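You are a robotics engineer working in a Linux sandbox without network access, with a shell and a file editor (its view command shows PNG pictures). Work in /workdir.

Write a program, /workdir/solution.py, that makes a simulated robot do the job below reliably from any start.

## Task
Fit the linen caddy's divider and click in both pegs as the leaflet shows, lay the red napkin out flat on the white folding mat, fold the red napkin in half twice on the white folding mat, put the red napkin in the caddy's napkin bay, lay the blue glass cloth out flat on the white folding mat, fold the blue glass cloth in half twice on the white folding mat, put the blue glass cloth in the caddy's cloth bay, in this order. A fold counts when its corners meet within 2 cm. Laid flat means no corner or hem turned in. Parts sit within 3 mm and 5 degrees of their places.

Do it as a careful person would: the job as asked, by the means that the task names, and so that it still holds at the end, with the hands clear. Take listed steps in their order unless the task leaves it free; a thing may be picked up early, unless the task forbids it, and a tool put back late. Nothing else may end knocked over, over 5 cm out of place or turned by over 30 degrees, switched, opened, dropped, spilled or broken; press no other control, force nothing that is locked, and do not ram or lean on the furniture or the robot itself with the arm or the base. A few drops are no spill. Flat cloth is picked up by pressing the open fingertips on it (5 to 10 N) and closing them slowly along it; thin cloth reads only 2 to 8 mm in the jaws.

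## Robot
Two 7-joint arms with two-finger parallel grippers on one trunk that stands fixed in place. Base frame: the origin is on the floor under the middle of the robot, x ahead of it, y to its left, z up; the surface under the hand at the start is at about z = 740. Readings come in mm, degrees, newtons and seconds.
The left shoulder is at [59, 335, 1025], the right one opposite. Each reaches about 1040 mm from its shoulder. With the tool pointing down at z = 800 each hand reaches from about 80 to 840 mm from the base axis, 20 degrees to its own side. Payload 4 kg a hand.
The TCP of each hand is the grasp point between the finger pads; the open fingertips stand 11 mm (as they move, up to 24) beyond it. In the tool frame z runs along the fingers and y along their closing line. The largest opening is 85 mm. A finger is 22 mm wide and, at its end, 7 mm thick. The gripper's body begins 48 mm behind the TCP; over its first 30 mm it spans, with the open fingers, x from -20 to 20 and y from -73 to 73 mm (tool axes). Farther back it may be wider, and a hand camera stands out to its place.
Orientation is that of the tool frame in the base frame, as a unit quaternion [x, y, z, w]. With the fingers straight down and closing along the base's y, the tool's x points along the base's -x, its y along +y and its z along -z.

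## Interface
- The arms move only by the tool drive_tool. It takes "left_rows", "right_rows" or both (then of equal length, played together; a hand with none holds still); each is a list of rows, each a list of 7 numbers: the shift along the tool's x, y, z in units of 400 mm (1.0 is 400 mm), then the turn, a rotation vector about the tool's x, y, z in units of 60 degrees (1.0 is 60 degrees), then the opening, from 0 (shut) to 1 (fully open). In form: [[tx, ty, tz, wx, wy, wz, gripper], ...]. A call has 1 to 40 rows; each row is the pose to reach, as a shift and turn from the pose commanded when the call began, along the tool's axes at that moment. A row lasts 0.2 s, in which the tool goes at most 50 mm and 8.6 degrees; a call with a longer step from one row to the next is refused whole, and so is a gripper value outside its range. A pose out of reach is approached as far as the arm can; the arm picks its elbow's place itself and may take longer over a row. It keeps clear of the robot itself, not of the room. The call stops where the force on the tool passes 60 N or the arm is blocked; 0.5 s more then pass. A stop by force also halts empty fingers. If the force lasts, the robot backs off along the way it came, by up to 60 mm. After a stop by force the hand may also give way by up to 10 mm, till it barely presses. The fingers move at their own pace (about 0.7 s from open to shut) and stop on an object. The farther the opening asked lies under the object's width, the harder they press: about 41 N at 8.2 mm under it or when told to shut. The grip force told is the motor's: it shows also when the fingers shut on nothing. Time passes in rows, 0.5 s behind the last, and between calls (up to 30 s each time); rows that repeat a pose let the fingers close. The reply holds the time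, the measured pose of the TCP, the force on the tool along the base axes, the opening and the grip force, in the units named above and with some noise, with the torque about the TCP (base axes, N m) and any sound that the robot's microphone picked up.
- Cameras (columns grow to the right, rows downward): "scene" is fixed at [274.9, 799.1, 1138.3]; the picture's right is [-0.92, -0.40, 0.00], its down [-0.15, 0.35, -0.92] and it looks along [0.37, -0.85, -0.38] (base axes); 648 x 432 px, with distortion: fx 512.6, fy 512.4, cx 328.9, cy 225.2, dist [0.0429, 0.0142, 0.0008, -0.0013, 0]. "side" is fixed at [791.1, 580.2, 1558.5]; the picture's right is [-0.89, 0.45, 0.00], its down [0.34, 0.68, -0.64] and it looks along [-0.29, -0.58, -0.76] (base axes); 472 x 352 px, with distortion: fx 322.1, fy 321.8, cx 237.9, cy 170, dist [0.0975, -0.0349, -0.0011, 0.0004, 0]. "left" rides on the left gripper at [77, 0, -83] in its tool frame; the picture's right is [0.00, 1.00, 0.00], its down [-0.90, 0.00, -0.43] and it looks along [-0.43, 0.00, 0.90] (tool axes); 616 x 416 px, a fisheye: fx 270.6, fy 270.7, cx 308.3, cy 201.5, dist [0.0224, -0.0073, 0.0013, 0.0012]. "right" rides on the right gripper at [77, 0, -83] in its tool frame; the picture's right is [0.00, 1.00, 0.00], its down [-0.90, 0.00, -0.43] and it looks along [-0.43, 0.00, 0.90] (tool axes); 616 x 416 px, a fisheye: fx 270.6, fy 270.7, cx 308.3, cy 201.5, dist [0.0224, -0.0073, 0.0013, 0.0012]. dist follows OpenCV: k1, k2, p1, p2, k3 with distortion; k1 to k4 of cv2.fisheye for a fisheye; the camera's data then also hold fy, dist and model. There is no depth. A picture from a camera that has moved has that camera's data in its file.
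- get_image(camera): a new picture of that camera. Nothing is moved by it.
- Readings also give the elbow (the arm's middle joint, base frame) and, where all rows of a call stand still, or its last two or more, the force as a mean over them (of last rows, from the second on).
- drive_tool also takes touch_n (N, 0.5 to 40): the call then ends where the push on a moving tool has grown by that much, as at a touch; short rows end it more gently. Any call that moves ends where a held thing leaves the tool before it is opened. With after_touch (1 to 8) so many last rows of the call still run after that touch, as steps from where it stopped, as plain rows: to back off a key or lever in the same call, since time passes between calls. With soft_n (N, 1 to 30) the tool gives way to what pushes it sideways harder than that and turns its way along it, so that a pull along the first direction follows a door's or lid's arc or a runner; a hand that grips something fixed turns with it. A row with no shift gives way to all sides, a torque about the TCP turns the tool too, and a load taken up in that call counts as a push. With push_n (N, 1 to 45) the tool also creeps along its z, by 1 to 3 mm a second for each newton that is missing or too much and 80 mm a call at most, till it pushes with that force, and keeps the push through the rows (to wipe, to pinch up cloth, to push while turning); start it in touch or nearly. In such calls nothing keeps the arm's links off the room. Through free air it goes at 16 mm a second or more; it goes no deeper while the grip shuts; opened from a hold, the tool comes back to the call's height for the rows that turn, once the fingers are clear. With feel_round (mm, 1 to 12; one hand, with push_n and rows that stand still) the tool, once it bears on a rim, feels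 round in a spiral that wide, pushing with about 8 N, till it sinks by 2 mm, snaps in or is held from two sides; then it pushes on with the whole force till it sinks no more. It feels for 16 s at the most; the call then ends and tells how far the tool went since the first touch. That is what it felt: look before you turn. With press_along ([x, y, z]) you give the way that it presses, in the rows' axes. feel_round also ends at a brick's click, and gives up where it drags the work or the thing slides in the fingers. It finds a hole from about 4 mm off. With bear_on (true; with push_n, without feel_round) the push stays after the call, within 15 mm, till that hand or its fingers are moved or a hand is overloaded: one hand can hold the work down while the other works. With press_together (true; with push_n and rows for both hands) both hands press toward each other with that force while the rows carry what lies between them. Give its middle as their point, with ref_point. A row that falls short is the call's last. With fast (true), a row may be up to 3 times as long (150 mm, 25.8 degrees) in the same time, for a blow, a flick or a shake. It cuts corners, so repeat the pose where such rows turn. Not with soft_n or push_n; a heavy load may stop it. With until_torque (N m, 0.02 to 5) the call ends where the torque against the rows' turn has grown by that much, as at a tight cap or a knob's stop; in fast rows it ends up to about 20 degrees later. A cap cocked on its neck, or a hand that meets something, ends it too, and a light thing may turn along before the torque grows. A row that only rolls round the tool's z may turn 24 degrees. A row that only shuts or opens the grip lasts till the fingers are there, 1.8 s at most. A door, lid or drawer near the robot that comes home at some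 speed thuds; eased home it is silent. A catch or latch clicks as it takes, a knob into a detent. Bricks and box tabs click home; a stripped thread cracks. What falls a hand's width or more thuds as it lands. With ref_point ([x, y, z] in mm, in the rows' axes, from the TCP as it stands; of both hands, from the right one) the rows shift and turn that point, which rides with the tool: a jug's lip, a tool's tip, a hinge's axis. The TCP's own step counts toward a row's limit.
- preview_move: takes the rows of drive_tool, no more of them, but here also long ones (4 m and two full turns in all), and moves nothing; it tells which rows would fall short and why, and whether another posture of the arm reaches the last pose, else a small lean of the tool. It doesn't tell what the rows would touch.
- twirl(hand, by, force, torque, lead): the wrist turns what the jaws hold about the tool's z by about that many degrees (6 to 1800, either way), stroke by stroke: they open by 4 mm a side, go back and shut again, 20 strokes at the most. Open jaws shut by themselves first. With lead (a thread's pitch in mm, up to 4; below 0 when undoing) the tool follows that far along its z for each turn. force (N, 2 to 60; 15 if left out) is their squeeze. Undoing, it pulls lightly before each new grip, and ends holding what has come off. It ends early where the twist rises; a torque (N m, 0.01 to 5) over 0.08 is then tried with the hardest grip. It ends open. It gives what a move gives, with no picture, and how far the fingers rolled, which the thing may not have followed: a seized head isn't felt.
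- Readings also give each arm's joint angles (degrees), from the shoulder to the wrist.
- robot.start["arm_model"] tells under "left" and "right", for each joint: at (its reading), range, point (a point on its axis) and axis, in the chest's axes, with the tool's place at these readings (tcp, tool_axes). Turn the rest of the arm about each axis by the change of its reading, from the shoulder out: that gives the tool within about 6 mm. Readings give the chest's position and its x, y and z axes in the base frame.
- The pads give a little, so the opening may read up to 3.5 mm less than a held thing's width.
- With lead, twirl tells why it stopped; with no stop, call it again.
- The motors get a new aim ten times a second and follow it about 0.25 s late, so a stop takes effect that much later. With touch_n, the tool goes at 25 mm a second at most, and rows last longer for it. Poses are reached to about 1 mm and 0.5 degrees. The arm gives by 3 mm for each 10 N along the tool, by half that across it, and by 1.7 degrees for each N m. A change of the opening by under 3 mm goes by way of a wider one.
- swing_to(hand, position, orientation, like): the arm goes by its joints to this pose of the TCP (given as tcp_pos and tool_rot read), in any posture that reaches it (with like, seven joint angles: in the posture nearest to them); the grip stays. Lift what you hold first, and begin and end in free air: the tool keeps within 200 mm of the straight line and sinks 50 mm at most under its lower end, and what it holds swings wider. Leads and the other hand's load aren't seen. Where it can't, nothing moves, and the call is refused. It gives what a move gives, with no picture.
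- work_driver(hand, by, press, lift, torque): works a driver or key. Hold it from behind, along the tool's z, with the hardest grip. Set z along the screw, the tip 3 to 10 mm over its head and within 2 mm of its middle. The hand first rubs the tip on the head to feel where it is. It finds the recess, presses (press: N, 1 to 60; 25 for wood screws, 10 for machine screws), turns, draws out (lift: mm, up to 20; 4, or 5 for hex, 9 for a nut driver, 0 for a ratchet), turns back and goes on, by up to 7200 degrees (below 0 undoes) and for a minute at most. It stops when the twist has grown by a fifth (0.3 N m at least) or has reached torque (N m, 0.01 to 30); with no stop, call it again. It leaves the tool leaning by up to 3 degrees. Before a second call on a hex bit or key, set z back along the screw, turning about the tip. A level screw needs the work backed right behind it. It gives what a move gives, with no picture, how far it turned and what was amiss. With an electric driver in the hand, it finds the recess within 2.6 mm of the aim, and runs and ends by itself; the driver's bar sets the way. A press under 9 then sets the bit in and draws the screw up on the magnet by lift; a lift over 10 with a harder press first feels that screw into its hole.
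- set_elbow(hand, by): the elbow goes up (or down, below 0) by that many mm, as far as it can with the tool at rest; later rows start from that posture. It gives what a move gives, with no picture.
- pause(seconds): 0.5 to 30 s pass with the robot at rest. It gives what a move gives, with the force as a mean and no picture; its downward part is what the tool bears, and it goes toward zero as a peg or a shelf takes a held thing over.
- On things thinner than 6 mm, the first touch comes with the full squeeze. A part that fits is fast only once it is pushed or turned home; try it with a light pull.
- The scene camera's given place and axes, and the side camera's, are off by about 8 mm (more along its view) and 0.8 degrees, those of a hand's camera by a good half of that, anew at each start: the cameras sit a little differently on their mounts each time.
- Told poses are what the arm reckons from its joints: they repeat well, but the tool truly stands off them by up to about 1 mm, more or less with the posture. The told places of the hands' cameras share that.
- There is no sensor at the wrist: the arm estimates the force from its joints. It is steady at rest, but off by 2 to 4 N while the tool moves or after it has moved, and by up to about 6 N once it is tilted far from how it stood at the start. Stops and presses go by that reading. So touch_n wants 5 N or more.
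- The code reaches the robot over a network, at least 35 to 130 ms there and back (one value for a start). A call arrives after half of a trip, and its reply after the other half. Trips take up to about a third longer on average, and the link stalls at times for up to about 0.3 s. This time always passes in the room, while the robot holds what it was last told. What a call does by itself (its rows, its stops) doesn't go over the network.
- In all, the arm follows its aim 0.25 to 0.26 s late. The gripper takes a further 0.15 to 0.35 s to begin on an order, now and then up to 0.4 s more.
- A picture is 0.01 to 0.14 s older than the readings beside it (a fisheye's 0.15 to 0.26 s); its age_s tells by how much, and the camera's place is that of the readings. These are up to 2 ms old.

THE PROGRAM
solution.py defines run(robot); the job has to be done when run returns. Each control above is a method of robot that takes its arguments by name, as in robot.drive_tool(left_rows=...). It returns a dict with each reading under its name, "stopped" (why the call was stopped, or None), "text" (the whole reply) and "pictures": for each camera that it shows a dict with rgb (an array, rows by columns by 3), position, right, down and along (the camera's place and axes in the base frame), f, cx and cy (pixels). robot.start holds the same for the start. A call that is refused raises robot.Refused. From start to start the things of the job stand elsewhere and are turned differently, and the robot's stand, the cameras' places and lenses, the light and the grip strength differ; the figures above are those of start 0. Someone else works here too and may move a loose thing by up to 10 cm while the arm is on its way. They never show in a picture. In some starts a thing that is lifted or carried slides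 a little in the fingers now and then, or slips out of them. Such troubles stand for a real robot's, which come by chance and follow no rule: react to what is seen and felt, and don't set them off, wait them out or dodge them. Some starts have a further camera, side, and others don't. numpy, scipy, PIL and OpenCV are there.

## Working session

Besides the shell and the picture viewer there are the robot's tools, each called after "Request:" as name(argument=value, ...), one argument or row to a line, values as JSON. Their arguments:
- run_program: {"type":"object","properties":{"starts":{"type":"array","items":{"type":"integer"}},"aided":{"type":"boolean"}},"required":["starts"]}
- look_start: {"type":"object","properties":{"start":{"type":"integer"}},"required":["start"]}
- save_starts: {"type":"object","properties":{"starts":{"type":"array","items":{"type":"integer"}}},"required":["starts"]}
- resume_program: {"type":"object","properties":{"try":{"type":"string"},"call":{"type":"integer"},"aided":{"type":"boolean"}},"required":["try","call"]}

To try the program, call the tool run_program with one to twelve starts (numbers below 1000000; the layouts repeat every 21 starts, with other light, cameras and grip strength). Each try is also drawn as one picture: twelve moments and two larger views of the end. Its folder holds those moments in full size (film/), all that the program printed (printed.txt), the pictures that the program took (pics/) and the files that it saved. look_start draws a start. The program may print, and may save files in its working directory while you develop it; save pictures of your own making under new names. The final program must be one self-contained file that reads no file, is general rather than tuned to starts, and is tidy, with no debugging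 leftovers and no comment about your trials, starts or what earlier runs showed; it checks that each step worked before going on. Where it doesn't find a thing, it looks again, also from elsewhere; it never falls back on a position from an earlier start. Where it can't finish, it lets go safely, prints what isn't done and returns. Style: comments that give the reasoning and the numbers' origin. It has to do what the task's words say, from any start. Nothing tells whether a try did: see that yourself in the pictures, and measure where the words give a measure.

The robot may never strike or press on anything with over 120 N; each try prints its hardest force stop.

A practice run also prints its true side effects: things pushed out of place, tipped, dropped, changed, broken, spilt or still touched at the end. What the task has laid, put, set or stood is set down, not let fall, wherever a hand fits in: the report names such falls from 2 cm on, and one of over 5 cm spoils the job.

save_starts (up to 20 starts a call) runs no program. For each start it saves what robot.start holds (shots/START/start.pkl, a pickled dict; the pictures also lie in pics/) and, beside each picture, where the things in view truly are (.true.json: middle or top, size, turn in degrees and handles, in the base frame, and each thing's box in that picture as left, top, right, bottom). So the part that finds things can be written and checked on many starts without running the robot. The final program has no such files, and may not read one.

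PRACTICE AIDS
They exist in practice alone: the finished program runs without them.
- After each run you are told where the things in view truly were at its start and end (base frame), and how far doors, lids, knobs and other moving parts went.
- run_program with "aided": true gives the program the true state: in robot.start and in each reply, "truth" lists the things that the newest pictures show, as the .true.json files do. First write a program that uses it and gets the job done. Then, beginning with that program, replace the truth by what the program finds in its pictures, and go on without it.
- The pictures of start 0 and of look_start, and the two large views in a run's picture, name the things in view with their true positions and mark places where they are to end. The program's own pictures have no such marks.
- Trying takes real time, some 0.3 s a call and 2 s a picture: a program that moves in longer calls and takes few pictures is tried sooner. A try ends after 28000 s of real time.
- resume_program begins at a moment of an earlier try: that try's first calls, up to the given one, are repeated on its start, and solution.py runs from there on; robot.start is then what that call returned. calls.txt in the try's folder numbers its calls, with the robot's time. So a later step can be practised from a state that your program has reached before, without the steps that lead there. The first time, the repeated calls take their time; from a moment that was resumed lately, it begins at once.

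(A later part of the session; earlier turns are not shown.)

```bash
cd /workdir; for d in runs/074*; do echo == $d $(grep -m1 "^red\|^blue" $d/log.txt); sed -n '/FLAT/,$p' $d/log.txt | grep -v "CHECKPOINT\|TRUTH\|LOOK\|^   q \|ways\|share\|elbow\|smoothed -\?[0-9]* \[\|left the tool\|over pitch\|^ONCE" | cut -c1-170; done > /tmp/l.txt; wc /tmp/l.txt; head -c 29000 /tmp/l.txt
```

```text
  364  5915 28620 /tmp/l.txt
== runs/074_start2793 blue (50, 4.5)
  FLAT t226 [[157, 116, 5], [154, -160, 8], [-155, -168, 2], [-155, 113, 1]] top 8 d [276, 309, 281, 312, 421, 412] open 1.0
  fold options [(26.0, 'rl')] -180
 MOVE fold [40, 40] [('c1', 0, 0, 'z8'), ('c0', -1, 1, 'z5')]
  pinched [('r', 'W40', 'lean-3', 1.9), ('l', 'W40', 'lean0', 0.0)]  r:c1[0, 0, 7] l:c0[2, -28, -3]
  pinched [('l', 'W49', 'lean0', 1.7)]  l:c0[6, 0, 10]
   held t266 l(ahead -26 in 32 z 19/1) r(ahead -30 in 17 z 17/2)
   laid t270 l(ahead -8 in 18 z 5/1) r(ahead -23 in 12 z 10/2)
   smoothed t282 l(ahead -3 in 5 z 5/1) r(ahead -12 in -0 z 7/2)
   overs [[0.0, 2.0], [-1.0, -0.0]]
   draw l0 [0. 1.] z-1.1 grown [0. 0.] t295 l(ahead -3 in 5 z 5/1) r(ahead -12 in -0 z 7/2)
   draw l0 [1. 1.] z-1.1 grown [0.  0.5] t296 l(ahead -3 in 5 z 5/1) r(ahead -12 in -0 z 7/2)
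   draw l0 [3. 1.] z-1.0 grown [0.  0.5] t297 l(ahead -2 in 5 z 5/1) r(ahead -10 in -0 z 7/2)
   draw l0 [6. 1.] z-1.1 grown [0.5 0.5] t298 l(ahead 0 in 5 z 5/1) r(ahead -7 in -0 z 8/2)
   draw l0 [10.  1.] z-1.2 grown [0.  0.5] t300 l(ahead 3 in 5 z 5/1) r(ahead -2 in -0 z 7/2)
   draw l0 [13.  1.] z-1.1 grown [0.5 0.5] t301 l(ahead 5 in 4 z 5/1) r(ahead -1 in -0 z 7/1)
   draw l0 [16.  1.] z-1.1 grown [2.  0.5] t302 l(ahead 7 in 4 z 5/1) r(ahead 1 in 0 z 8/1)
   drawn t304 l(ahead 10 in 4 z 5/1) r(ahead 5 in 4 z 7/1)
   draw r0 [-0. -0.] z-1.1 grown [0. 0.] t311 l(ahead 10 in 4 z 5/1) r(ahead 5 in 4 z 7/1)
   draw r0 [ 1. -0.] z-1.2 grown [0.5 0. ] t312 l(ahead 11 in 4 z 5/1) r(ahead 5 in 4 z 7/1)
   draw r0 [5. 1.] z-1.1 grown [4. 0.] t314 l(ahead 14 in 4 z 4/1) r(ahead 5 in 4 z 7/1)
   drawn t315 l(ahead 16 in 5 z 3/1) r(ahead 5 in 4 z 7/1)
   overs [[7.0, -0.0], [14.0, -1.0]]
  fold options [(48.0, 'lr'), (77.0, 'rl')] -90
 MOVE fold [50, 40] [('c0', -2, -2, 'z3'), ('c3', 96, -103, 'z1')]
  pinched [('l', 'W50', 'lean0', 2.4)]  l:c3[-14, 1, -1] l:c0[3, 0, 22]
  left behind? 0.00 of 45 [0 0 0 0 0 0 0 0 0]  l:c3[-13, 1, -1] l:c0[2, 0, 22]
  pinched [('r', 'W40', 'lean0', 2.4)]  r:c3[-39, 62, 29]
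   held t349 SPREAD 3d 51 L2-4 [[-6, 5], [-37, -12], [-25, -36]] z [1, 7, 34, 15]
   laid t352 SPREAD 3d 41 L2-4 [[-3, 2], [-2, -1], [-18, -35]] z [1, 5, 10, 11]
TWICE t=371 sides [136, 156, 142, 161] SPREAD xy 31 3d 33 L2-4 [[-2, 3], [1, 1], [-9, -27]] z [1, 3, 9, 15] top 25
   overs [[1.0, -3.0]]
   draw l0 [1. 0.] z0.8 grown [0. 0.] t378 SPREAD 3d 33 L2-4 [[-2, 3], [1, 1], [-10, -27]] z [1, 3, 10, 15]
   draw l0 [2. 1.] z0.8 grown [0.5 0. ] t380 SPREAD 3d 33 L2-4 [[-2, 3], [1, 1], [-9, -27]] z [1, 3, 9, 16]
   draw l0 [6. 4.] z1.0 grown [1.5 0. ] t381 SPREAD 3d 30 L2-4 [[-1, 2], [4, 1], [-4, -24]] z [1, 1, 9, 16]
   draw l0 [9. 6.] z0.8 grown [4. 1.] t382 SPREAD 3d 29 L2-4 [[-2, 3], [5, 3], [-3, -22]] z [1, 1, 9, 16]
   draw l0 [10. 10.] z0.7 grown [6.5 3.5] t383 SPREAD 3d 29 L2-4 [[1, 6], [8, 6], [-1, -19]] z [1, 1, 9, 16]
   drawn t385 SPREAD 3d 25 L2-4 [[0, 6], [7, 10], [-2, -12]] z [1, 2, 9, 16]
TWICE t=390 sides [139, 156, 139, 161] SPREAD xy 24 3d 25 L2-4 [[0, 6], [7, 10], [-2, -12]] z [1, 2, 9, 16] top 21
   overs [[6.0, 5.0]]
  stow options [2, 75] aside -6
 MOVE stow [50] [('c3', 132, -52, 'z16')]
  pinched [('l', 'W50', 'lean0', 8.4)]  l:c3[-50, 86, -11]
   hanging t413 SPREAD 3d 52 L2-4 [[26, 12], [33, 17], [45, -2]] z [48, 56, 50, 74]
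   down t417 SPREAD 3d 24 L2-4 [[2, 1], [13, -2], [-6, -15]] z [3, 5, 12, 19]
   free t420 SPREAD 3d 24 L2-4 [[2, 0], [13, -2], [-6, -15]] z [3, 5, 12, 19]
STOWED t=422 sides [161, 127, 158, 120] SPREAD xy 23 3d 24 L2-4 [[0, -2], [2, -13], [15, 6]] z [3, 5, 12, 19] top 29 in bay [-81. -67.] [84. 95.]
== runs/074_start2815 red (36, 7)
  FLAT t351 [[160, -150, 1], [156, 148, 8], [-141, 150, 5], [-134, -143, 13]] top 13 d [298, 297, 293, 294, 424, 410] open 0.99
  fold options [(44.0, 'lr')] -180
 MOVE fold [40, 40] [('c1', -1, 1, 'z8'), ('c0', -6, 1, 'z1')]
  pinched [('l', 'W40', 'lean-7', 1.6), ('r', 'W40', 'lean-3', 1.6)]  l:c1[-1, 0, 6] r:c0[3, 0, 0]
   held t381 l(ahead -28 in 18 z 14/5) r(ahead -25 in 18 z 12/13)
   laid t385 l(ahead -23 in 13 z 6/4) r(ahead -12 in 7 z 19/13)
   smoothed t408 l(ahead -21 in 8 z 8/4) r(ahead -6 in -4 z 12/13)
   overs [[-0.0, 1.0], [-1.0, 5.0]]
   draw r0 [-1. -0.] z-1.1 grown [0. 0.] t424 l(ahead -21 in 9 z 7/4) r(ahead -6 in -4 z 12/13)
   draw r0 [1. 0.] z-1.2 grown [0. 0.] t425 l(ahead -20 in 8 z 8/4) r(ahead -6 in -5 z 12/13)
   draw r0 [4. 1.] z-1.2 grown [0. 0.] t426 l(ahead -17 in 8 z 8/4) r(ahead -7 in -6 z 12/13)
   draw r0 [9. 1.] z-1.3 grown [0.  0.5] t428 l(ahead -13 in 7 z 8/4) r(ahead -7 in -8 z 11/13)
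   draw r0 [12.  1.] z-1.2 grown [0.5 0. ] t429 l(ahead -10 in 6 z 7/4) r(ahead -6 in -9 z 10/13)
   draw r0 [16.  1.] z-1.0 grown [0.  0.5] t431 l(ahead -6 in 7 z 8/4) r(ahead -6 in -10 z 10/13)
   draw r0 [18.  1.] z-1.1 grown [0. 0.] t432 l(ahead -3 in 7 z 9/4) r(ahead -6 in -10 z 10/13)
   draw r0 [23.  1.] z-1.2 grown [0.5 0.5] t433 l(ahead 1 in 7 z 9/4) r(ahead -7 in -10 z 9/11)
   draw r0 [25.  1.] z-1.0 grown [2.  0.5] t435 l(ahead 4 in 8 z 10/2) r(ahead -7 in -10 z 10/10)
   drawn t436 l(ahead 5 in 9 z 7/4) r(ahead -6 in -10 z 11/8)
   draw l0 [-0.  1.] z-1.0 grown [0. 0.] t444 l(ahead 5 in 9 z 7/4) r(ahead -6 in -10 z 13/10)
   draw l0 [1. 1.] z-0.7 grown [0. 1.] t445 l(ahead 5 in 9 z 7/4) r(ahead -6 in -11 z 12/9)
   draw l0 [4. 0.] z-0.8 grown [1.  5.5] t446 l(ahead 5 in 9 z 7/4) r(ahead -3 in -10 z 13/8)
   draw l0 [7. 0.] z-0.9 grown [0.5 9.5] t448 l(ahead 5 in 9 z 7/4) r(ahead 0 in -9 z 15/8)
   draw l0 [11.  1.] z-1.0 grown [4.  9.5] t449 l(ahead 5 in 10 z 7/4) r(ahead 4 in -10 z 16/8)
   drawn t451 l(ahead 5 in 10 z 7/4) r(ahead 7 in -7 z 14/7)
   overs [[3.0, 1.0], [6.0, 10.0]]
  fold options [(822.0, 'lr'), (376.0, 'rl'), (134.0, 'lr'), (382.0, 'rl'), (133.0, 'lr'), (396.0, 'rl')] 90
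 MOVE fold [36, 40] [('c0', 0, 1, 'z14'), ('c3', 96, 98, 'z7')]
  pinched [('l', 'W36', 'lean0', 1.6)]  l:c0[1, -1, 3] l:c3[1, -16, -2]
  left behind? 0.58 of 45 [0 0 0 2 4 5 5 5 5]  l:c0[1, 0, 4]
   smoothed t506 SPREAD 3d 304 L2-4 [[-10, 5], [-304, 2], [-294, -4]] z [4, 7, 9, 4]
   overs [[3.0, 1.0], [2.0, 9.0]]
   nudge end [('l', 'z2.1', [1.0, -4.0, 8.0]), ('r', 'z1.5', [0.0, -0.0, 4.0])]
   nudged [[0, 7], [0, 7]] -> [[-4, 6, -1], [3, 6, -1], [0, -1, 0], [0, 0, 1]]
   overs [[1.0, 1.0], [5.0, 3.0]]
   draw r0 [-0. -0.] z-1.2 grown [0. 0.] t535 SPREAD 3d 297 L2-4 [[-3, 2], [-297, 6], [-293, -5]] z [4, 7, 8, 5]
   draw r0 [1. 0.] z-1.1 grown [1. 0.] t537 SPREAD 3d 298 L2-4 [[-4, 2], [-298, 6], [-294, -4]] z [4, 7, 8, 5]
   draw r0 [4. 1.] z-1.1 grown [4.  0.5] t538 SPREAD 3d 299 L2-4 [[-4, 5], [-299, 6], [-294, -4]] z [4, 10, 8, 4]
   drawn t540 SPREAD 3d 299 L2-4 [[-5, 7], [-299, 6], [-293, -5]] z [4, 7, 8, 4]
   overs [[6.0, 1.0], [6.0, 5.0]]
  fold options [(46.0, 'lr'), (371.0, 'rl')] 90
SHORT [('left hand out of reach, approached as far as the arm can', 'row 10 (row 10: the arm would meet the other arm; short by 4.0 mm and 1.0 degrees)')] {'l': [69, 49, 
travel: a pose is out of reach
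swing refused it found no way there; nothing moved
SETBACK the left arm finds no way
== runs/074_start2838 blue (41, 5)
  FLAT t221 [[145, -165, 6], [-124, -161, 12], [-132, 149, 1], [145, 146, 1]] top 12 d [269, 310, 277, 311, 418, 408] open 0.99
  fold options [(38.0, 'lr')] 180
 MOVE fold [40, 40] [('c3', -1, 0, 'z1'), ('c0', -1, 0, 'z6')]
  pinched [('l', 'W40', 'lean-3', 1.5), ('r', 'W40', 'lean-4', 0.0)]  l:c3[0, -1, 0] r:c0[2, -29, -7]
  pinched [('r', 'W49', 'lean-3', 1.5)]  r:c0[1, 0, 0]
   held t264 l(ahead -33 in 16 z 10/1) r(ahead -30 in 26 z 12/15)
   laid t267 l(ahead -37 in 13 z 12/1) r(ahead -16 in 11 z 14/15)
   smoothed t280 l(ahead -27 in 5 z 14/1) r(ahead -10 in -1 z 7/16)
   overs [[0.0, -1.0], [-0.0, 1.0]]
   draw r0 [0. 0.] z-0.5 grown [0. 0.] t292 l(ahead -28 in 5 z 16/1) r(ahead -10 in -1 z 7/16)
   draw r0 [2. 0.] z-0.5 grown [0.5 0. ] t294 l(ahead -28 in 5 z 17/1) r(ahead -10 in -1 z 7/16)
   draw r0 [4. 1.] z-0.5 grown [0.5 0. ] t295 l(ahead -27 in 7 z 19/1) r(ahead -10 in -1 z 7/16)
   draw r0 [8. 1.] z-0.5 grown [1. 0.] t296 l(ahead -24 in 7 z 20/1) r(ahead -9 in -1 z 7/16)
   draw r0 [11.  1.] z-0.6 grown [0.5 0.5] t297 l(ahead -21 in 7 z 20/1) r(ahead -9 in -2 z 7/15)
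   draw r0 [14.  1.] z-0.6 grown [0.5 1. ] t299 l(ahead -17 in 6 z 19/1) r(ahead -7 in -2 z 7/14)
   draw r0 [18.  1.] z-0.4 grown [1. 1.] t300 l(ahead -14 in 8 z 21/1) r(ahead -7 in -2 z 7/13)
   draw r0 [23.  1.] z-0.4 grown [1. 1.] t301 l(ahead -9 in 7 z 20/1) r(ahead -7 in -2 z 7/12)
   draw r0 [25.  0.] z-0.6 grown [1.  0.5] t302 l(ahead -6 in 6 z 19/1) r(ahead -7 in -2 z 7/12)
   drawn t305 l(ahead -5 in 11 z 17/1) r(ahead -5 in -4 z 6/9)
   draw l0 [-0.  1.] z-1.0 grown [0. 0.] t313 l(ahead -5 in 11 z 17/1) r(ahead -4 in -5 z 7/10)
   draw l0 [0. 1.] z-0.9 grown [0.  0.5] t314 l(ahead -5 in 11 z 17/1) r(ahead -4 in -5 z 7/10)
   draw l0 [3. 1.] z-0.9 grown [0.5 2. ] t315 l(ahead -5 in 11 z 17/1) r(ahead -3 in -5 z 8/9)
   draw l0 [7. 2.] z-0.8 grown [2. 2.] t316 l(ahead -5 in 10 z 17/1) r(ahead -1 in -5 z 7/7)
   drawn t318 l(ahead -5 in 10 z 17/1) r(ahead -1 in -6 z 6/5)
   overs [[0.0, -1.0], [2.0, 5.0]]
  fold options [(51.0, 'lr'), (159.0, 'rl')] 90
 MOVE fold [41, 40] [('c1', 1, 2, 'z5'), ('c0', 84, 102, 'z6')]
  pinched [('l', 'W41', 'lean0', 2.5)]  l:c1[2, -1, 4] l:c0[-2, -1, 12]
  left behind? 0.00 of 45 [0 0 0 0 0 0 0 0 0]  l:c1[2, 0, 5] l:c0[-2, 0, 13]
  pinched [('r', 'W40', 'lean-15', 2.5)]  r:c1[-44, -56, 15]
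   held t356 SPREAD 3d 45 L2-4 [[-15, -4], [-30, -22], [-30, -24]] z [1, 15, 26, 18]
   laid t360 SPREAD 3d 37 L2-4 [[-14, -1], [-6, -5], [-28, -23]] z [1, 12, 9, 6]
TWICE t=374 sides [138, 155, 143, 154] SPREAD xy 21 3d 22 L2-4 [[-13, 1], [1, -1], [-16, -14]] z [1, 8, 7, 8] top 27
   overs [[2.0, 2.0]]
   draw r0 [0. 0.] z0.8 grown [0. 0.] t380 SPREAD 3d 24 L2-4 [[-13, 0], [0, -2], [-16, -15]] z [1, 10, 9, 10]
   draw r0 [2. 2.] z0.9 grown [0. 0.] t382 SPREAD 3d 22 L2-4 [[-13, 0], [1, -2], [-14, -14]] z [1, 11, 9, 11]
   draw r0 [6. 5.] z1.0 grown [1.5 0.5] t383 SPREAD 3d 19 L2-4 [[-13, 0], [3, 0], [-11, -11]] z [1, 10, 10, 12]
   draw r0 [9. 7.] z0.6 grown [3.5 1.5] t384 SPREAD 3d 17 L2-4 [[-10, 2], [5, 2], [-9, -8]] z [1, 9, 11, 13]
   draw r0 [10. 10.] z0.9 grown [4.5 4. ] t385 SPREAD 3d 17 L2-4 [[-9, 5], [6, 4], [-8, -6]] z [1, 9, 11, 13]
   drawn t387 SPREAD 3d 17 L2-4 [[-10, 8], [7, 8], [-7, -2]] z [1, 6, 7, 10]
TWICE t=391 sides [142, 162, 142, 153] SPREAD xy 17 3d 17 L2-4 [[-10, 8], [7, 8], [-7, -2]] z [1, 6, 7, 10] top 26
   overs [[8.0, 10.0]]
  stow options [3, 70] aside 7
 MOVE stow [50] [('c1', 147, 48, 'z10')]
  pinched [('l', 'W50', 'lean0', 3.6)]  l:c1[49, 99, -18]
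   hanging t419 SPREAD 3d 51 L2-4 [[-15, -24], [-21, -26], [-17, -30]] z [28, 56, 42, 65]
   down t424 SPREAD 3d 34 L2-4 [[23, -14], [7, -12], [28, -18]] z [3, 8, 8, 9]
   free t426 SPREAD 3d 36 L2-4 [[24, -14], [8, -12], [30, -19]] z [3, 8, 8, 9]
STOWED t=429 sides [141, 159, 146, 171] SPREAD xy 36 3d 36 L2-4 [[14, 24], [12, 8], [19, 30]] z [3, 8, 8, 9] top 31 in bay [-76. -77.] [74. 94.]
== runs/074_start2860 red (50, 4.5)
  FLAT t222 [[-148, -163, 3], [149, -164, 11], [158, 133, 5], [-141, 139, 1]] top 11 d [297, 297, 299, 302, 425, 419] open 1.0
  fold options [(18.0, 'lr')] 180
 MOVE fold [40, 40] [('c2', -2, 0, 'z5'), ('c1', 2, 0, 'z11')]
  pinched [('l', 'W40', 'lean0', 1.5), ('r', 'W40', 'lean0', 1.5)]  l:c2[0, -1, 2] r:c1[1, 0, 14]
   held t257 l(ahead -31 in 19 z 14/2) r(ahead -32 in 15 z 23/3)
   laid t261 l(ahead -28 in 7 z 5/1) r(ahead -24 in 11 z 16/3)
   smoothed t274 l(ahead -28 in -1 z 2/1) r(ahead -20 in 8 z 9/3)
   overs [[0.0, 2.0], [1.0, -0.0]]
   draw r0 [-0. -0.] z-1.4 grown [0. 0.] t288 l(ahead -28 in -1 z 3/1) r(ahead -20 in 8 z 9/3)
   draw r0 [ 2. -0.] z-1.5 grown [0. 0.] t290 l(ahead -27 in -2 z 2/1) r(ahead -20 in 8 z 9/3)
   draw r0 [5. 1.] z-1.4 grown [0. 1.] t291 l(ahead -24 in -3 z 2/1) r(ahead -20 in 8 z 9/3)
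   draw r0 [8. 1.] z-1.4 grown [0. 1.] t292 l(ahead -21 in -2 z 2/1) r(ahead -20 in 8 z 9/3)
   draw r0 [12.  0.] z-1.4 grown [0.5 1. ] t294 l(ahead -17 in -2 z 2/1) r(ahead -20 in 7 z 9/3)
   draw r0 [15.  0.] z-1.4 grown [0. 1.] t295 l(ahead -14 in -3 z 1/1) r(ahead -20 in 7 z 9/3)
   draw r0 [18.  1.] z-1.4 grown [0.5 1. ] t296 l(ahead -10 in -2 z 1/1) r(ahead -20 in 7 z 9/3)
   draw r0 [22.  1.] z-1.2 grown [0.5 1.5] t298 l(ahead -6 in -2 z 1/1) r(ahead -20 in 7 z 9/3)
   draw r0 [26.  1.] z-1.3 grown [3.5 1. ] t299 l(ahead -3 in -2 z 1/1) r(ahead -20 in 6 z 9/3)
   drawn t300 l(ahead -4 in 2 z 2/1) r(ahead -19 in 6 z 9/3)
   draw l0 [-0. -0.] z-1.3 grown [0. 0.] t308 l(ahead -4 in 2 z 2/1) r(ahead -19 in 5 z 7/3)
   draw l0 [0. 0.] z-1.3 grown [0. 0.] t309 l(ahead -5 in 2 z 2/1) r(ahead -19 in 5 z 7/3)
   draw l0 [2. 1.] z-1.4 grown [0. 0.] t311 l(ahead -5 in 3 z 2/1) r(ahead -17 in 4 z 9/3)
   draw l0 [6. 1.] z-1.2 grown [0.5 0. ] t312 l(ahead -5 in 3 z 2/1) r(ahead -13 in 4 z 7/3)
   draw l0 [10.  1.] z-1.4 grown [0.5 0. ] t313 l(ahead -5 in 2 z 2/1) r(ahead -9 in 4 z 8/3)
   draw l0 [13.  1.] z-1.4 grown [0. 0.] t315 l(ahead -6 in 1 z 2/1) r(ahead -6 in 5 z 9/3)
   draw l0 [16.  1.] z-1.3 grown [0.  0.5] t316 l(ahead -5 in -1 z 2/1) r(ahead -3 in 5 z 12/3)
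   draw l0 [21.  1.] z-1.2 grown [4.5 0. ] t317 l(ahead -5 in -2 z 1/1) r(ahead 2 in 5 z 9/4)
   drawn t319 l(ahead -4 in -3 z 1/1) r(ahead 2 in 8 z 11/3)
   overs [[0.0, 3.0], [5.0, -0.0]]
  fold options [(29.0, 'lr'), (251.0, 'rl')] 90
 MOVE fold [50, 40] [('c0', -2, -2, 'z3'), ('c0', 100, 107, 'z3')]
  pinched [('l', 'W50', 'lean0', 1.9)]  l:c0[-1, 0, 5] l:c1[6, 0, 12]
  left behind? 0.00 of 45 [0 0 0 0 0 0 0 0 0]  l:c0[-1, 1, 4] l:c1[6, 0, 11]
  pinched [('r', 'W40', 'lean0', 1.5)]  r:c0[-34, -69, 31]
   held t360 SPREAD 3d 52 L2-4 [[0, -5], [-39, -25], [-34, -32]] z [1, 2, 24, 19]
   laid t363 SPREAD 3d 35 L2-4 [[0, -5], [-23, -14], [-23, -26]] z [1, 2, 12, 6]
TWICE t=380 sides [145, 149, 148, 149] SPREAD xy 23 3d 24 L2-4 [[0, -5], [-13, -2], [-16, -17]] z [1, 2, 8, 6] top 27
   overs [[-1.0, 1.0]]
   draw r0 [ 0. -1.] z-0.3 grown [0. 0.] t387 SPREAD 3d 24 L2-4 [[0, -5], [-13, -2], [-16, -17]] z [1, 2, 9, 6]
   draw r0 [3. 1.] z-0.2 grown [0.5 0. ] t389 SPREAD 3d 22 L2-4 [[0, -5], [-13, -2], [-14, -16]] z [1, 2, 8, 7]
   draw r0 [7. 4.] z-0.5 grown [0.  0.5] t390 SPREAD 3d 18 L2-4 [[1, -5], [-10, 0], [-10, -14]] z [1, 2, 8, 7]
   draw r0 [10.  7.] z-0.1 grown [0.5 2. ] t391 SPREAD 3d 15 L2-4 [[1, -5], [-7, 2], [-7, -12]] z [1, 2, 8, 7]
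   draw r0 [13.  8.] z-0.2 grown [0.  2.5] t393 SPREAD 3d 14 L2-4 [[1, -5], [-6, 3], [-4, -11]] z [1, 2, 9, 8]
   draw r0 [16.  9.] z-0.1 grown [0.  2.5] t394 SPREAD 3d 16 L2-4 [[1, -5], [-6, 3], [0, -12]] z [1, 2, 10, 10]
   draw r0 [19.  9.] z-0.2 grown [0.  2.5] t395 SPREAD 3d 15 L2-4 [[1, -5], [-4, 3], [2, -11]] z [1, 1, 9, 10]
   draw r0 [24.  8.] z0.0 grown [1. 3.] t397 SPREAD 3d 14 L2-4 [[2, -5], [0, 2], [5, -11]] z [1, 2, 7, 9]
   draw r0 [27.  9.] z0.1 grown [5.  3.5] t398 SPREAD 3d 16 L2-4 [[3, -5], [4, 2], [9, -11]] z [1, 2, 7, 8]
   drawn t400 SPREAD 3d 12 L2-4 [[3, -5], [4, 3], [7, -7]] z [1, 1, 5, 8]
TWICE t=405 sides [146, 144, 150, 152] SPREAD xy 10 3d 12 L2-4 [[3, -5], [4, 3], [7, -7]] z [1, 1, 5, 8] top 21
   overs [[6.0, 5.0]]
  stow options [31, 74] aside 9
 MOVE stow [50] [('c3', 140, 64, 'z1')]
  pinched [('l', 'W50', 'lean-3', 2.7)]  l:c3[67, 90, -19]
   hanging t434 SPREAD 3d 27 L2-4 [[-3, 6], [-14, 9], [-21, 3]] z [40, 44, 45, 56]
   down t439 SPREAD 3d 16 L2-4 [[2, 5], [0, 14], [10, 7]] z [3, 4, 8, 13]
   free t441 SPREAD 3d 15 L2-4 [[2, 5], [0, 14], [9, 7]] z [3, 4, 7, 13]
travel: an arm is wound up
STOWED t=457 sides [148, 166, 147, 143] SPREAD xy 14 3d 15 L2-4 [[-5, 2], [-14, 0], [-7, 9]] z [3, 4, 7, 13] top 26 in bay [-78. -75.] [92. 94.]
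== runs/074_start2882 blue (36, 7)
  FLAT t304 [[162, 112, 5], [149, -151, 19], [-156, -157, 1], [-134, 103, 1]] top 19 d [263, 305, 260, 296, 416, 380] open 0.98
  fold options [(23.0, 'lr')] 0
 MOVE fold [40, 40] [('c3', 9, 0, 'z1'), ('c2', -3, 1, 'z1')]
  pinched [('l', 'W40', 'lean0', 2.4), ('r', 'W40', 'lean-7', 1.7)]  l:c3[-1, 1, -1] r:c2[1, 1, -1]
   held t338 l(ahead -30 in 19 z 10/5) r(ahead -21 in 16 z 9/19)
   laid t342 l(ahead -31 in 17 z 11/5) r(ahead -6 in 9 z 14/19)
   smoothed t355 l(ahead 10 in -17 z 36/3) r(ahead 15 in 10 z 10/19)
   overs [[-74.0, 267.0], [35.0, -178.0]]
   nudge end [('l', 'z8.8', [-1.0, -1.0, 1.0])]
   nudged [[-1, -262]] -> [[1, -4, -1], [-3, 6, 0], [0, -7, -2], [9, -268, 25]]
   nudge end [('r', 'z-2.3', [0.0, 3.0, 7.0])]
   nudged [[-36, -262]] -> [[0, 0, 0], [0, 0, 0], [0, 0, 0], [0, 0, 0]]
   overs [[8.0, 66.0], [-10.0, -200.0]]
   nudge end [('r', 'z2.7', [-1.0, 4.0, 8.0])]
   nudged [[0, -61]] -> [[2, -28, -3], [-1, -1, 0], [1, -5, -6], [12, -32, 8]]
   nudge end [('r', 'z3.7', [1.0, 4.0, 8.0])]
   nudged [[0, -61]] -> [[0, -7, 4], [4, -3, 0], [0, 0, 0], [6, -56, -12]]
   overs [[13.0, 21.0], [-12.0, -143.0]]
   draw r0 [ 0. -0.] z-2.7 grown [0. 0.] t423 l(ahead -73 in 107 z 35/4) r(ahead 56 in 132 z 1/1)
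   draw r0 [ 1. -0.] z-2.9 grown [0.  0.5] t424 l(ahead -73 in 107 z 35/4) r(ahead 56 in 132 z 1/1)
   draw r0 [ 4. -0.] z-2.9 grown [0. 1.] t426 l(ahead -73 in 107 z 35/4) r(ahead 56 in 132 z 1/1)
   draw r0 [ 8. -0.] z-2.6 grown [2.5 1.5] t427 l(ahead -73 in 107 z 35/4) r(ahead 56 in 132 z 1/1)
   drawn t428 l(ahead -73 in 107 z 35/4) r(ahead 56 in 132 z 1/1)
   overs [[13.0, 21.0], [-12.0, -143.0]]
  fold options [(inf, 'lr'), (inf, 'rl'), (inf, 'lr'), (inf, 'rl'), (inf, 'lr'), (inf, 'rl')] 90
SETBACK the arms would not reach
== runs/074_start2906 red (41, 5)
== runs/074_start2929 blue (50, 4.5)
== runs/074_start2951 red (36, 7)
  FLAT t236 [[-143, -153, 1], [154, -152, 8], [154, 143, 14], [-135, 146, 11]] top 14 d [297, 295, 289, 299, 419, 415] open 0.98
  fold options [(29.0, 'rl')] 180
 MOVE fold [40, 40] [('c1', 0, 0, 'z8'), ('c2', 1, -3, 'z14')]
  pinched [('r', 'W40', 'lean0', 1.6), ('l', 'W40', 'lean3', 1.3)]  r:c1[-1, 0, 9] l:c2[2, -1, 3]
   held t273 l(ahead -24 in 20 z 12/17) r(ahead -34 in 19 z 15/1)
   laid t277 l(ahead -17 in 14 z 6/11) r(ahead -29 in 9 z 5/1)
   smoothed t290 l(ahead -18 in 3 z 4/4) r(ahead -25 in 4 z 2/1)
   overs [[1.0, -1.0], [-1.0, -3.0]]
   draw l0 [0. 0.] z-0.8 grown [0. 0.] t303 l(ahead -18 in 3 z 4/4) r(ahead -25 in 4 z 2/1)
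   draw l0 [1. 0.] z-0.9 grown [0.5 0.5] t304 l(ahead -18 in 3 z 4/4) r(ahead -24 in 4 z 2/1)
   draw l0 [4. 0.] z-1.1 grown [0. 0.] t306 l(ahead -18 in 3 z 4/4) r(ahead -21 in 4 z 2/1)
   draw l0 [7. 1.] z-1.1 grown [0. 0.] t307 l(ahead -18 in 1 z 4/4) r(ahead -18 in 4 z 2/1)
   draw l0 [11.  1.] z-0.8 grown [0. 0.] t308 l(ahead -18 in -1 z 3/3) r(ahead -14 in 4 z 2/1)
   draw l0 [15.  0.] z-0.7 grown [0. 0.] t310 l(ahead -17 in -2 z 3/2) r(ahead -10 in 4 z 2/1)
   draw l0 [19.  1.] z-0.7 grown [0. 0.] t311 l(ahead -16 in -3 z 2/1) r(ahead -6 in 4 z 2/1)
   draw l0 [22.  0.] z-0.8 grown [0. 0.] t312 l(ahead -15 in -4 z 2/1) r(ahead -3 in 5 z 2/1)
   draw l0 [25.  1.] z-0.8 grown [3. 0.] t314 l(ahead -15 in -4 z 2/1) r(ahead 0 in 5 z 2/1)
   drawn t315 l(ahead -12 in -5 z 2/1) r(ahead -1 in 9 z 2/1)
   draw r0 [-0. -0.] z-1.5 grown [0. 0.] t322 l(ahead -13 in -5 z 3/1) r(ahead -1 in 9 z 2/1)
   draw r0 [-0. -1.] z-1.5 grown [0. 0.] t324 l(ahead -13 in -5 z 3/1) r(ahead -1 in 9 z 2/1)
   draw r0 [3. 0.] z-1.4 grown [0. 1.] t325 l(ahead -10 in -6 z 2/1) r(ahead -1 in 9 z 2/1)
   draw r0 [6. 0.] z-1.4 grown [0.5 3.5] t326 l(ahead -7 in -5 z 1/1) r(ahead -1 in 9 z 2/1)
   draw r0 [10.  0.] z-1.3 grown [0.5 2. ] t328 l(ahead -2 in -5 z 1/1) r(ahead -1 in 9 z 2/1)
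   draw r0 [13.  0.] z-1.5 grown [2.  1.5] t329 l(ahead 1 in -4 z 1/1) r(ahead -1 in 9 z 2/1)
   drawn t330 l(ahead 2 in -1 z 1/1) r(ahead -1 in 9 z 2/1)
   overs [[1.0, -1.0], [1.0, -3.0]]
  fold options [(101.0, 'lr'), (191.0, 'rl'), (238.0, 'lr'), (196.0, 'rl'), (152.0, 'lr'), (209.0, 'rl')] -90
SHORT [('right hand out of reach, approached as far as the arm can', 'row 23 (row 23: joint 4 at its end (1 is at the shoulder); short by 6.0 mm and 8.0 degrees)')] {'l':
travel: a pose is out of reach
SHORT [('right hand out of reach, approached as far as the arm can', 'row 1 (row 1: joint 4 at its end (1 is at the shoulder); short by 21.0 mm and 0.0 degrees)')] {'r': 
SHORT [('right hand out of reach, approached as far as the arm can', 'row 1 (row 1: joint 4 at its end (1 is at the shoulder); short by 11.0 mm and 3.0 degrees)')] {'l': 
SETBACK a pose is out of reach
== runs/074_start2974 blue (41, 5)
  FLAT t185 [[-139, -164, 3], [140, -158, 1], [142, 154, 8], [-137, 147, 1]] top 8 d [279, 312, 279, 311, 424, 412] open 1.0
  fold options [(34.0, 'rl')] 0
 MOVE fold [40, 40] [('c0', -2, 1, 'z3'), ('c3', -4, 0, 'z1')]
  pinched [('r', 'W40', 'lean-11', 1.9), ('l', 'W40', 'lean0', 1.9)]  r:c0[0, 0, 0] l:c3[3, 1, 6]
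   held t216 l(ahead -25 in 22 z 14/8) r(ahead -27 in 21 z 12/1)
   laid t220 l(ahead -22 in 17 z 9/8) r(ahead -10 in 3 z 8/1)
   smoothed t233 l(ahead -14 in 9 z 12/8) r(ahead -6 in -3 z 5/1)
   overs [[-1.0, 5.0], [-1.0, -1.0]]
   draw r0 [ 1. -0.] z-0.5 grown [0. 0.] t244 l(ahead -14 in 9 z 12/8) r(ahead -6 in -3 z 5/1)
   draw r0 [ 3. -0.] z-1.0 grown [0. 1.] t245 l(ahead -14 in 9 z 12/8) r(ahead -4 in -3 z 7/1)
   draw r0 [ 6. -0.] z-1.0 grown [0.  0.5] t246 l(ahead -14 in 9 z 12/8) r(ahead -1 in -3 z 7/1)
   draw r0 [10. -1.] z-1.3 grown [0.5 0. ] t248 l(ahead -14 in 9 z 12/8) r(ahead 2 in -3 z 6/1)
   draw r0 [13. -0.] z-1.1 grown [4.5 0.5] t249 l(ahead -14 in 8 z 12/8) r(ahead 6 in -2 z 5/1)
   drawn t250 l(ahead -14 in 8 z 12/8) r(ahead 5 in -1 z 5/1)
   draw l0 [ 0. -0.] z-0.9 grown [0. 0.] t257 l(ahead -14 in 8 z 12/8) r(ahead 5 in -1 z 5/1)
   draw l0 [ 3. -1.] z-0.8 grown [0. 0.] t258 l(ahead -12 in 9 z 12/8) r(ahead 5 in -1 z 5/1)
   draw l0 [ 5. -1.] z-0.8 grown [0.  0.5] t259 l(ahead -9 in 10 z 13/8) r(ahead 5 in -1 z 5/1)
   draw l0 [ 9. -1.] z-0.9 grown [0.  0.5] t261 l(ahead -6 in 9 z 13/8) r(ahead 5 in -1 z 5/1)
   draw l0 [13. -2.] z-0.8 grown [0.  0.5] t262 l(ahead -2 in 10 z 13/8) r(ahead 5 in -1 z 5/1)
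   draw l0 [17. -2.] z-0.8 grown [2.5 0.5] t263 l(ahead 1 in 11 z 15/7) r(ahead 5 in -3 z 5/1)
   drawn t265 l(ahead -1 in 11 z 13/7) r(ahead 5 in -3 z 5/1)
   overs [[3.0, 5.0], [-0.0, -2.0]]
  fold options [(inf, 'lr'), (86.0, 'rl'), (295.0, 'lr'), (63.0, 'rl')] -90
 MOVE fold [41, 40] [('c2', -2, 0, 'z7'), ('c2', 98, 87, 'z7')]
  pinched [('r', 'W41', 'lean-3', 2.6)]  r:c2[-1, -1, 4] r:c3[6, 0, 24]
  left behind? 0.00 of 45 [0 0 0 0 0 0 0 0 0]  r:c2[-1, -1, 3] r:c3[6, -1, 24]
  pinched [('l', 'W40', 'lean-19', 3.2)]  l:c2[-29, -65, 21]
   held t304 SPREAD 3d 48 L2-4 [[5, 5], [-31, -5], [-26, -20]] z [1, 5, 35, 18]
   laid t307 SPREAD 3d 31 L2-4 [[10, 1], [-5, -4], [-16, -15]] z [1, 5, 5, 9]
TWICE t=328 sides [155, 143, 156, 139] SPREAD xy 24 3d 24 L2-4 [[10, 1], [-3, -3], [-11, -11]] z [1, 5, 5, 8] top 28
   overs [[9.0, -8.0]]
   draw r0 [-1.  0.] z0.8 grown [0. 0.] t332 SPREAD 3d 25 L2-4 [[10, 1], [-3, -3], [-11, -12]] z [1, 5, 5, 8]
   draw r0 [-0.  2.] z0.7 grown [0.5 0.5] t333 SPREAD 3d 24 L2-4 [[10, 1], [-3, -2], [-11, -11]] z [1, 5, 5, 7]
   draw r0 [-0.  5.] z0.6 grown [0.  2.5] t334 SPREAD 3d 24 L2-4 [[10, 3], [-3, 0], [-11, -8]] z [1, 6, 4, 7]
   drawn t336 SPREAD 3d 23 L2-4 [[10, 3], [-4, 1], [-11, -7]] z [1, 5, 4, 8]
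TWICE t=339 sides [156, 141, 157, 141] SPREAD xy 23 3d 23 L2-4 [[10, 3], [-4, 1], [-11, -7]] z [1, 5, 4, 8] top 27
   overs [[9.0, -6.0]]
  stow options [3, 23] aside 9
 MOVE stow [50] [('c2', 145, 52, 'z8')]
  pinched [('l', 'W50', 'lean0', 9.9)]  l:c2[55, 99, -19]
   hanging t360 SPREAD 3d 73 L2-4 [[27, 22], [19, 35], [23, 40]] z [21, 31, 62, 77]
   down t365 SPREAD 3d 56 L2-4 [[-6, 16], [-37, 29], [-47, 31]] z [3, 7, 3, 5]
   free t367 SPREAD 3d 56 L2-4 [[-6, 16], [-37, 29], [-47, 31]] z [3, 7, 3, 5]
STOWED t=370 sides [140, 153, 157, 184] SPREAD xy 56 3d 56 L2-4 [[16, 6], [29, 37], [31, 47]] z [3, 7, 3, 5] top 23 in bay [-68. -86.] [90. 92.]
== runs/074_start2998 red (50, 4.5)
  FLAT t280 [[-143, -159, 2], [154, -157, 10], [154, 138, 1], [-141, 137, 4]] top 10 d [297, 295, 295, 296, 420, 416] open 0.99
  fold options [(36.0, 'rl')] 180
 MOVE fold [40, 40] [('c1', 1, 0, 'z10'), ('c2', -3, -2, 'z1')]
  pinched [('r', 'W40', 'lean0', 1.7), ('l', 'W40', 'lean0', 1.7)]  r:c1[-1, 0, 11] l:c2[0, 1, 5]
   held t309 l(ahead -29 in 19 z 15/4) r(ahead -29 in 20 z 22/2)
   laid t313 l(ahead -26 in 4 z 3/4) r(ahead -22 in 12 z 2/2)
   smoothed t335 l(ahead -27 in -3 z 5/4) r(ahead -19 in 8 z 2/2)
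   overs [[-0.0, 2.0], [0.0, 2.0]]
   draw l0 [-0.  0.] z-1.4 grown [0. 0.] t346 l(ahead -27 in -3 z 5/4) r(ahead -19 in 8 z 2/2)
   draw l0 [2. 0.] z-1.3 grown [0.5 0. ] t348 l(ahead -27 in -3 z 5/4) r(ahead -18 in 8 z 2/2)
   draw l0 [4. 1.] z-1.4 grown [0.5 0. ] t349 l(ahead -26 in -3 z 5/4) r(ahead -16 in 7 z 2/2)
   draw l0 [6. 1.] z-1.4 grown [0. 0.] t350 l(ahead -26 in -4 z 5/4) r(ahead -13 in 7 z 3/2)
   draw l0 [11.  1.] z-1.4 grown [0.5 0. ] t351 l(ahead -25 in -4 z 5/3) r(ahead -8 in 7 z 4/2)
   draw l0 [14.  1.] z-1.4 grown [0. 0.] t352 l(ahead -24 in -4 z 6/3) r(ahead -5 in 7 z 4/2)
   draw l0 [17.  1.] z-1.5 grown [0. 0.] t354 l(ahead -21 in -4 z 6/2) r(ahead -2 in 8 z 5/2)
   draw l0 [20.  1.] z-1.3 grown [1.  0.5] t355 l(ahead -19 in -4 z 5/1) r(ahead 1 in 7 z 5/2)
   draw l0 [25.  1.] z-1.4 grown [5.5 0.5] t356 l(ahead -16 in -4 z 6/1) r(ahead 5 in 8 z 1/1)
   drawn t358 l(ahead -16 in -5 z 5/1) r(ahead 4 in 11 z 5/2)
   draw r0 [ 0. -0.] z-1.4 grown [0. 0.] t365 l(ahead -16 in -5 z 5/1) r(ahead 4 in 11 z 5/2)
   draw r0 [ 1. -0.] z-1.2 grown [0. 0.] t366 l(ahead -15 in -5 z 5/1) r(ahead 4 in 11 z 5/2)
   draw r0 [4. 1.] z-1.1 grown [0. 2.] t368 l(ahead -12 in -6 z 5/1) r(ahead 4 in 11 z 5/2)
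   draw r0 [7. 1.] z-1.2 grown [0. 3.] t369 l(ahead -9 in -6 z 5/1) r(ahead 4 in 11 z 5/2)
   draw r0 [10.  1.] z-1.3 grown [0.  4.5] t370 l(ahead -6 in -6 z 4/1) r(ahead 4 in 11 z 5/1)
   draw r0 [14.  1.] z-1.1 grown [2. 4.] t371 l(ahead -1 in -6 z 4/1) r(ahead 4 in 11 z 5/1)
   drawn t373 l(ahead -1 in -2 z 5/1) r(ahead 4 in 11 z 4/1)
   overs [[5.0, 2.0], [2.0, 2.0]]
  fold options [(162.0, 'lr'), (66.0, 'rl')] -90
 MOVE fold [50, 40] [('c2', -2, -1, 'z5'), ('c2', 107, -95, 'z5')]
  pinched [('r', 'W50', 'lean-4', 2.4)]  r:c3[5, 0, -2] r:c2[2, 0, 18]
  left behind? 0.00 of 45 [0 0 0 0 0 0 0 0 0]  r:c3[5, 1, -1] r:c2[2, 0, 18]
  pinched [('l', 'W40', 'lean-19', 2.0)]  l:c3[-24, 74, 13]
   held t413 SPREAD 3d 57 L2-4 [[-11, 3], [-45, -18], [-43, -27]] z [2, 5, 32, 12]
   laid t416 SPREAD 3d 48 L2-4 [[-11, 3], [-15, -7], [-44, -18]] z [1, 5, 7, 10]
TWICE t=433 sides [160, 148, 139, 148] SPREAD xy 35 3d 36 L2-4 [[-11, 3], [-14, -7], [-34, -7]] z [1, 4, 7, 12] top 24
   overs [[0.0, -1.0]]
   draw l0 [-0.  0.] z0.6 grown [0. 0.] t440 SPREAD 3d 38 L2-4 [[-11, 3], [-14, -7], [-35, -8]] z [1, 4, 7, 14]
   draw l0 [3. 2.] z-0.6 grown [0.5 0. ] t441 SPREAD 3d 39 L2-4 [[-11, 3], [-14, -7], [-35, -8]] z [1, 3, 6, 17]
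   draw l0 [6. 4.] z-0.4 grown [0.5 0. ] t442 SPREAD 3d 35 L2-4 [[-11, 3], [-13, -7], [-31, -5]] z [1, 3, 6, 16]
   draw l0 [10.  8.] z-0.3 grown [0.5 3. ] t444 SPREAD 3d 32 L2-4 [[-11, 3], [-12, -4], [-28, -2]] z [1, 1, 4, 17]
   draw l0 [12.  9.] z-0.4 grown [0.5 3.5] t445 SPREAD 3d 34 L2-4 [[-11, 3], [-11, -4], [-29, -3]] z [1, 1, 4, 19]
   draw l0 [16.  9.] z-0.3 grown [0.5 3.5] t446 SPREAD 3d 28 L2-4 [[-10, 4], [-9, -4], [-23, -1]] z [1, 1, 4, 17]
   draw l0 [20.  9.] z-0.3 grown [0.5 3.5] t447 SPREAD 3d 25 L2-4 [[-9, 4], [-8, -4], [-19, 0]] z [1, 1, 4, 17]
   draw l0 [23. 10.] z-0.2 grown [0.5 3. ] t449 SPREAD 3d 22 L2-4 [[-9, 4], [-8, -4], [-15, 0]] z [1, 1, 3, 17]
   draw l0 [27. 10.] z0.0 grown [0.5 3.5] t450 SPREAD 3d 20 L2-4 [[-7, 4], [-5, -4], [-11, 0]] z [0, 1, 3, 17]
   drawn t452 SPREAD 3d 21 L2-4 [[-7, 3], [-4, -3], [-18, 4]] z [1, 1, 5, 12]
TWICE t=458 sides [152, 149, 146, 148] SPREAD xy 18 3d 21 L2-4 [[-7, 3], [-4, -3], [-18, 4]] z [1, 1, 5, 12] top 26
   overs [[1.0, 1.0]]
  stow options [4, 40] aside -6
 MOVE stow [50] [('c3', 136, -69, 'z12')]
  pinched [('l', 'W50', 'lean0', 2.7)]  l:c3[-65, 93, -15]
   hanging t479 SPREAD 3d 55 L2-4 [[22, 3], [34, -5], [36, 6]] z [21, 37, 36, 62]
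   down t484 SPREAD 3d 36 L2-4 [[-16, -2], [-13, -13], [-35, -1]] z [3, 7, 9, 13]
   free t486 SPREAD 3d 36 L2-4 [[-16, -2], [-13, -13], [-35, -1]] z [3, 7, 9, 13]
STOWED t=491 sides [165, 152, 145, 147] SPREAD xy 35 3d 36 L2-4 [[2, 16], [13, 13], [1, 35]] z [3, 7, 9, 13] top 25 in bay [-72. -72.] [80. 92.]
== runs/074_start3020 blue (36, 7)
== runs/074_start3038 red (41, 5)
```

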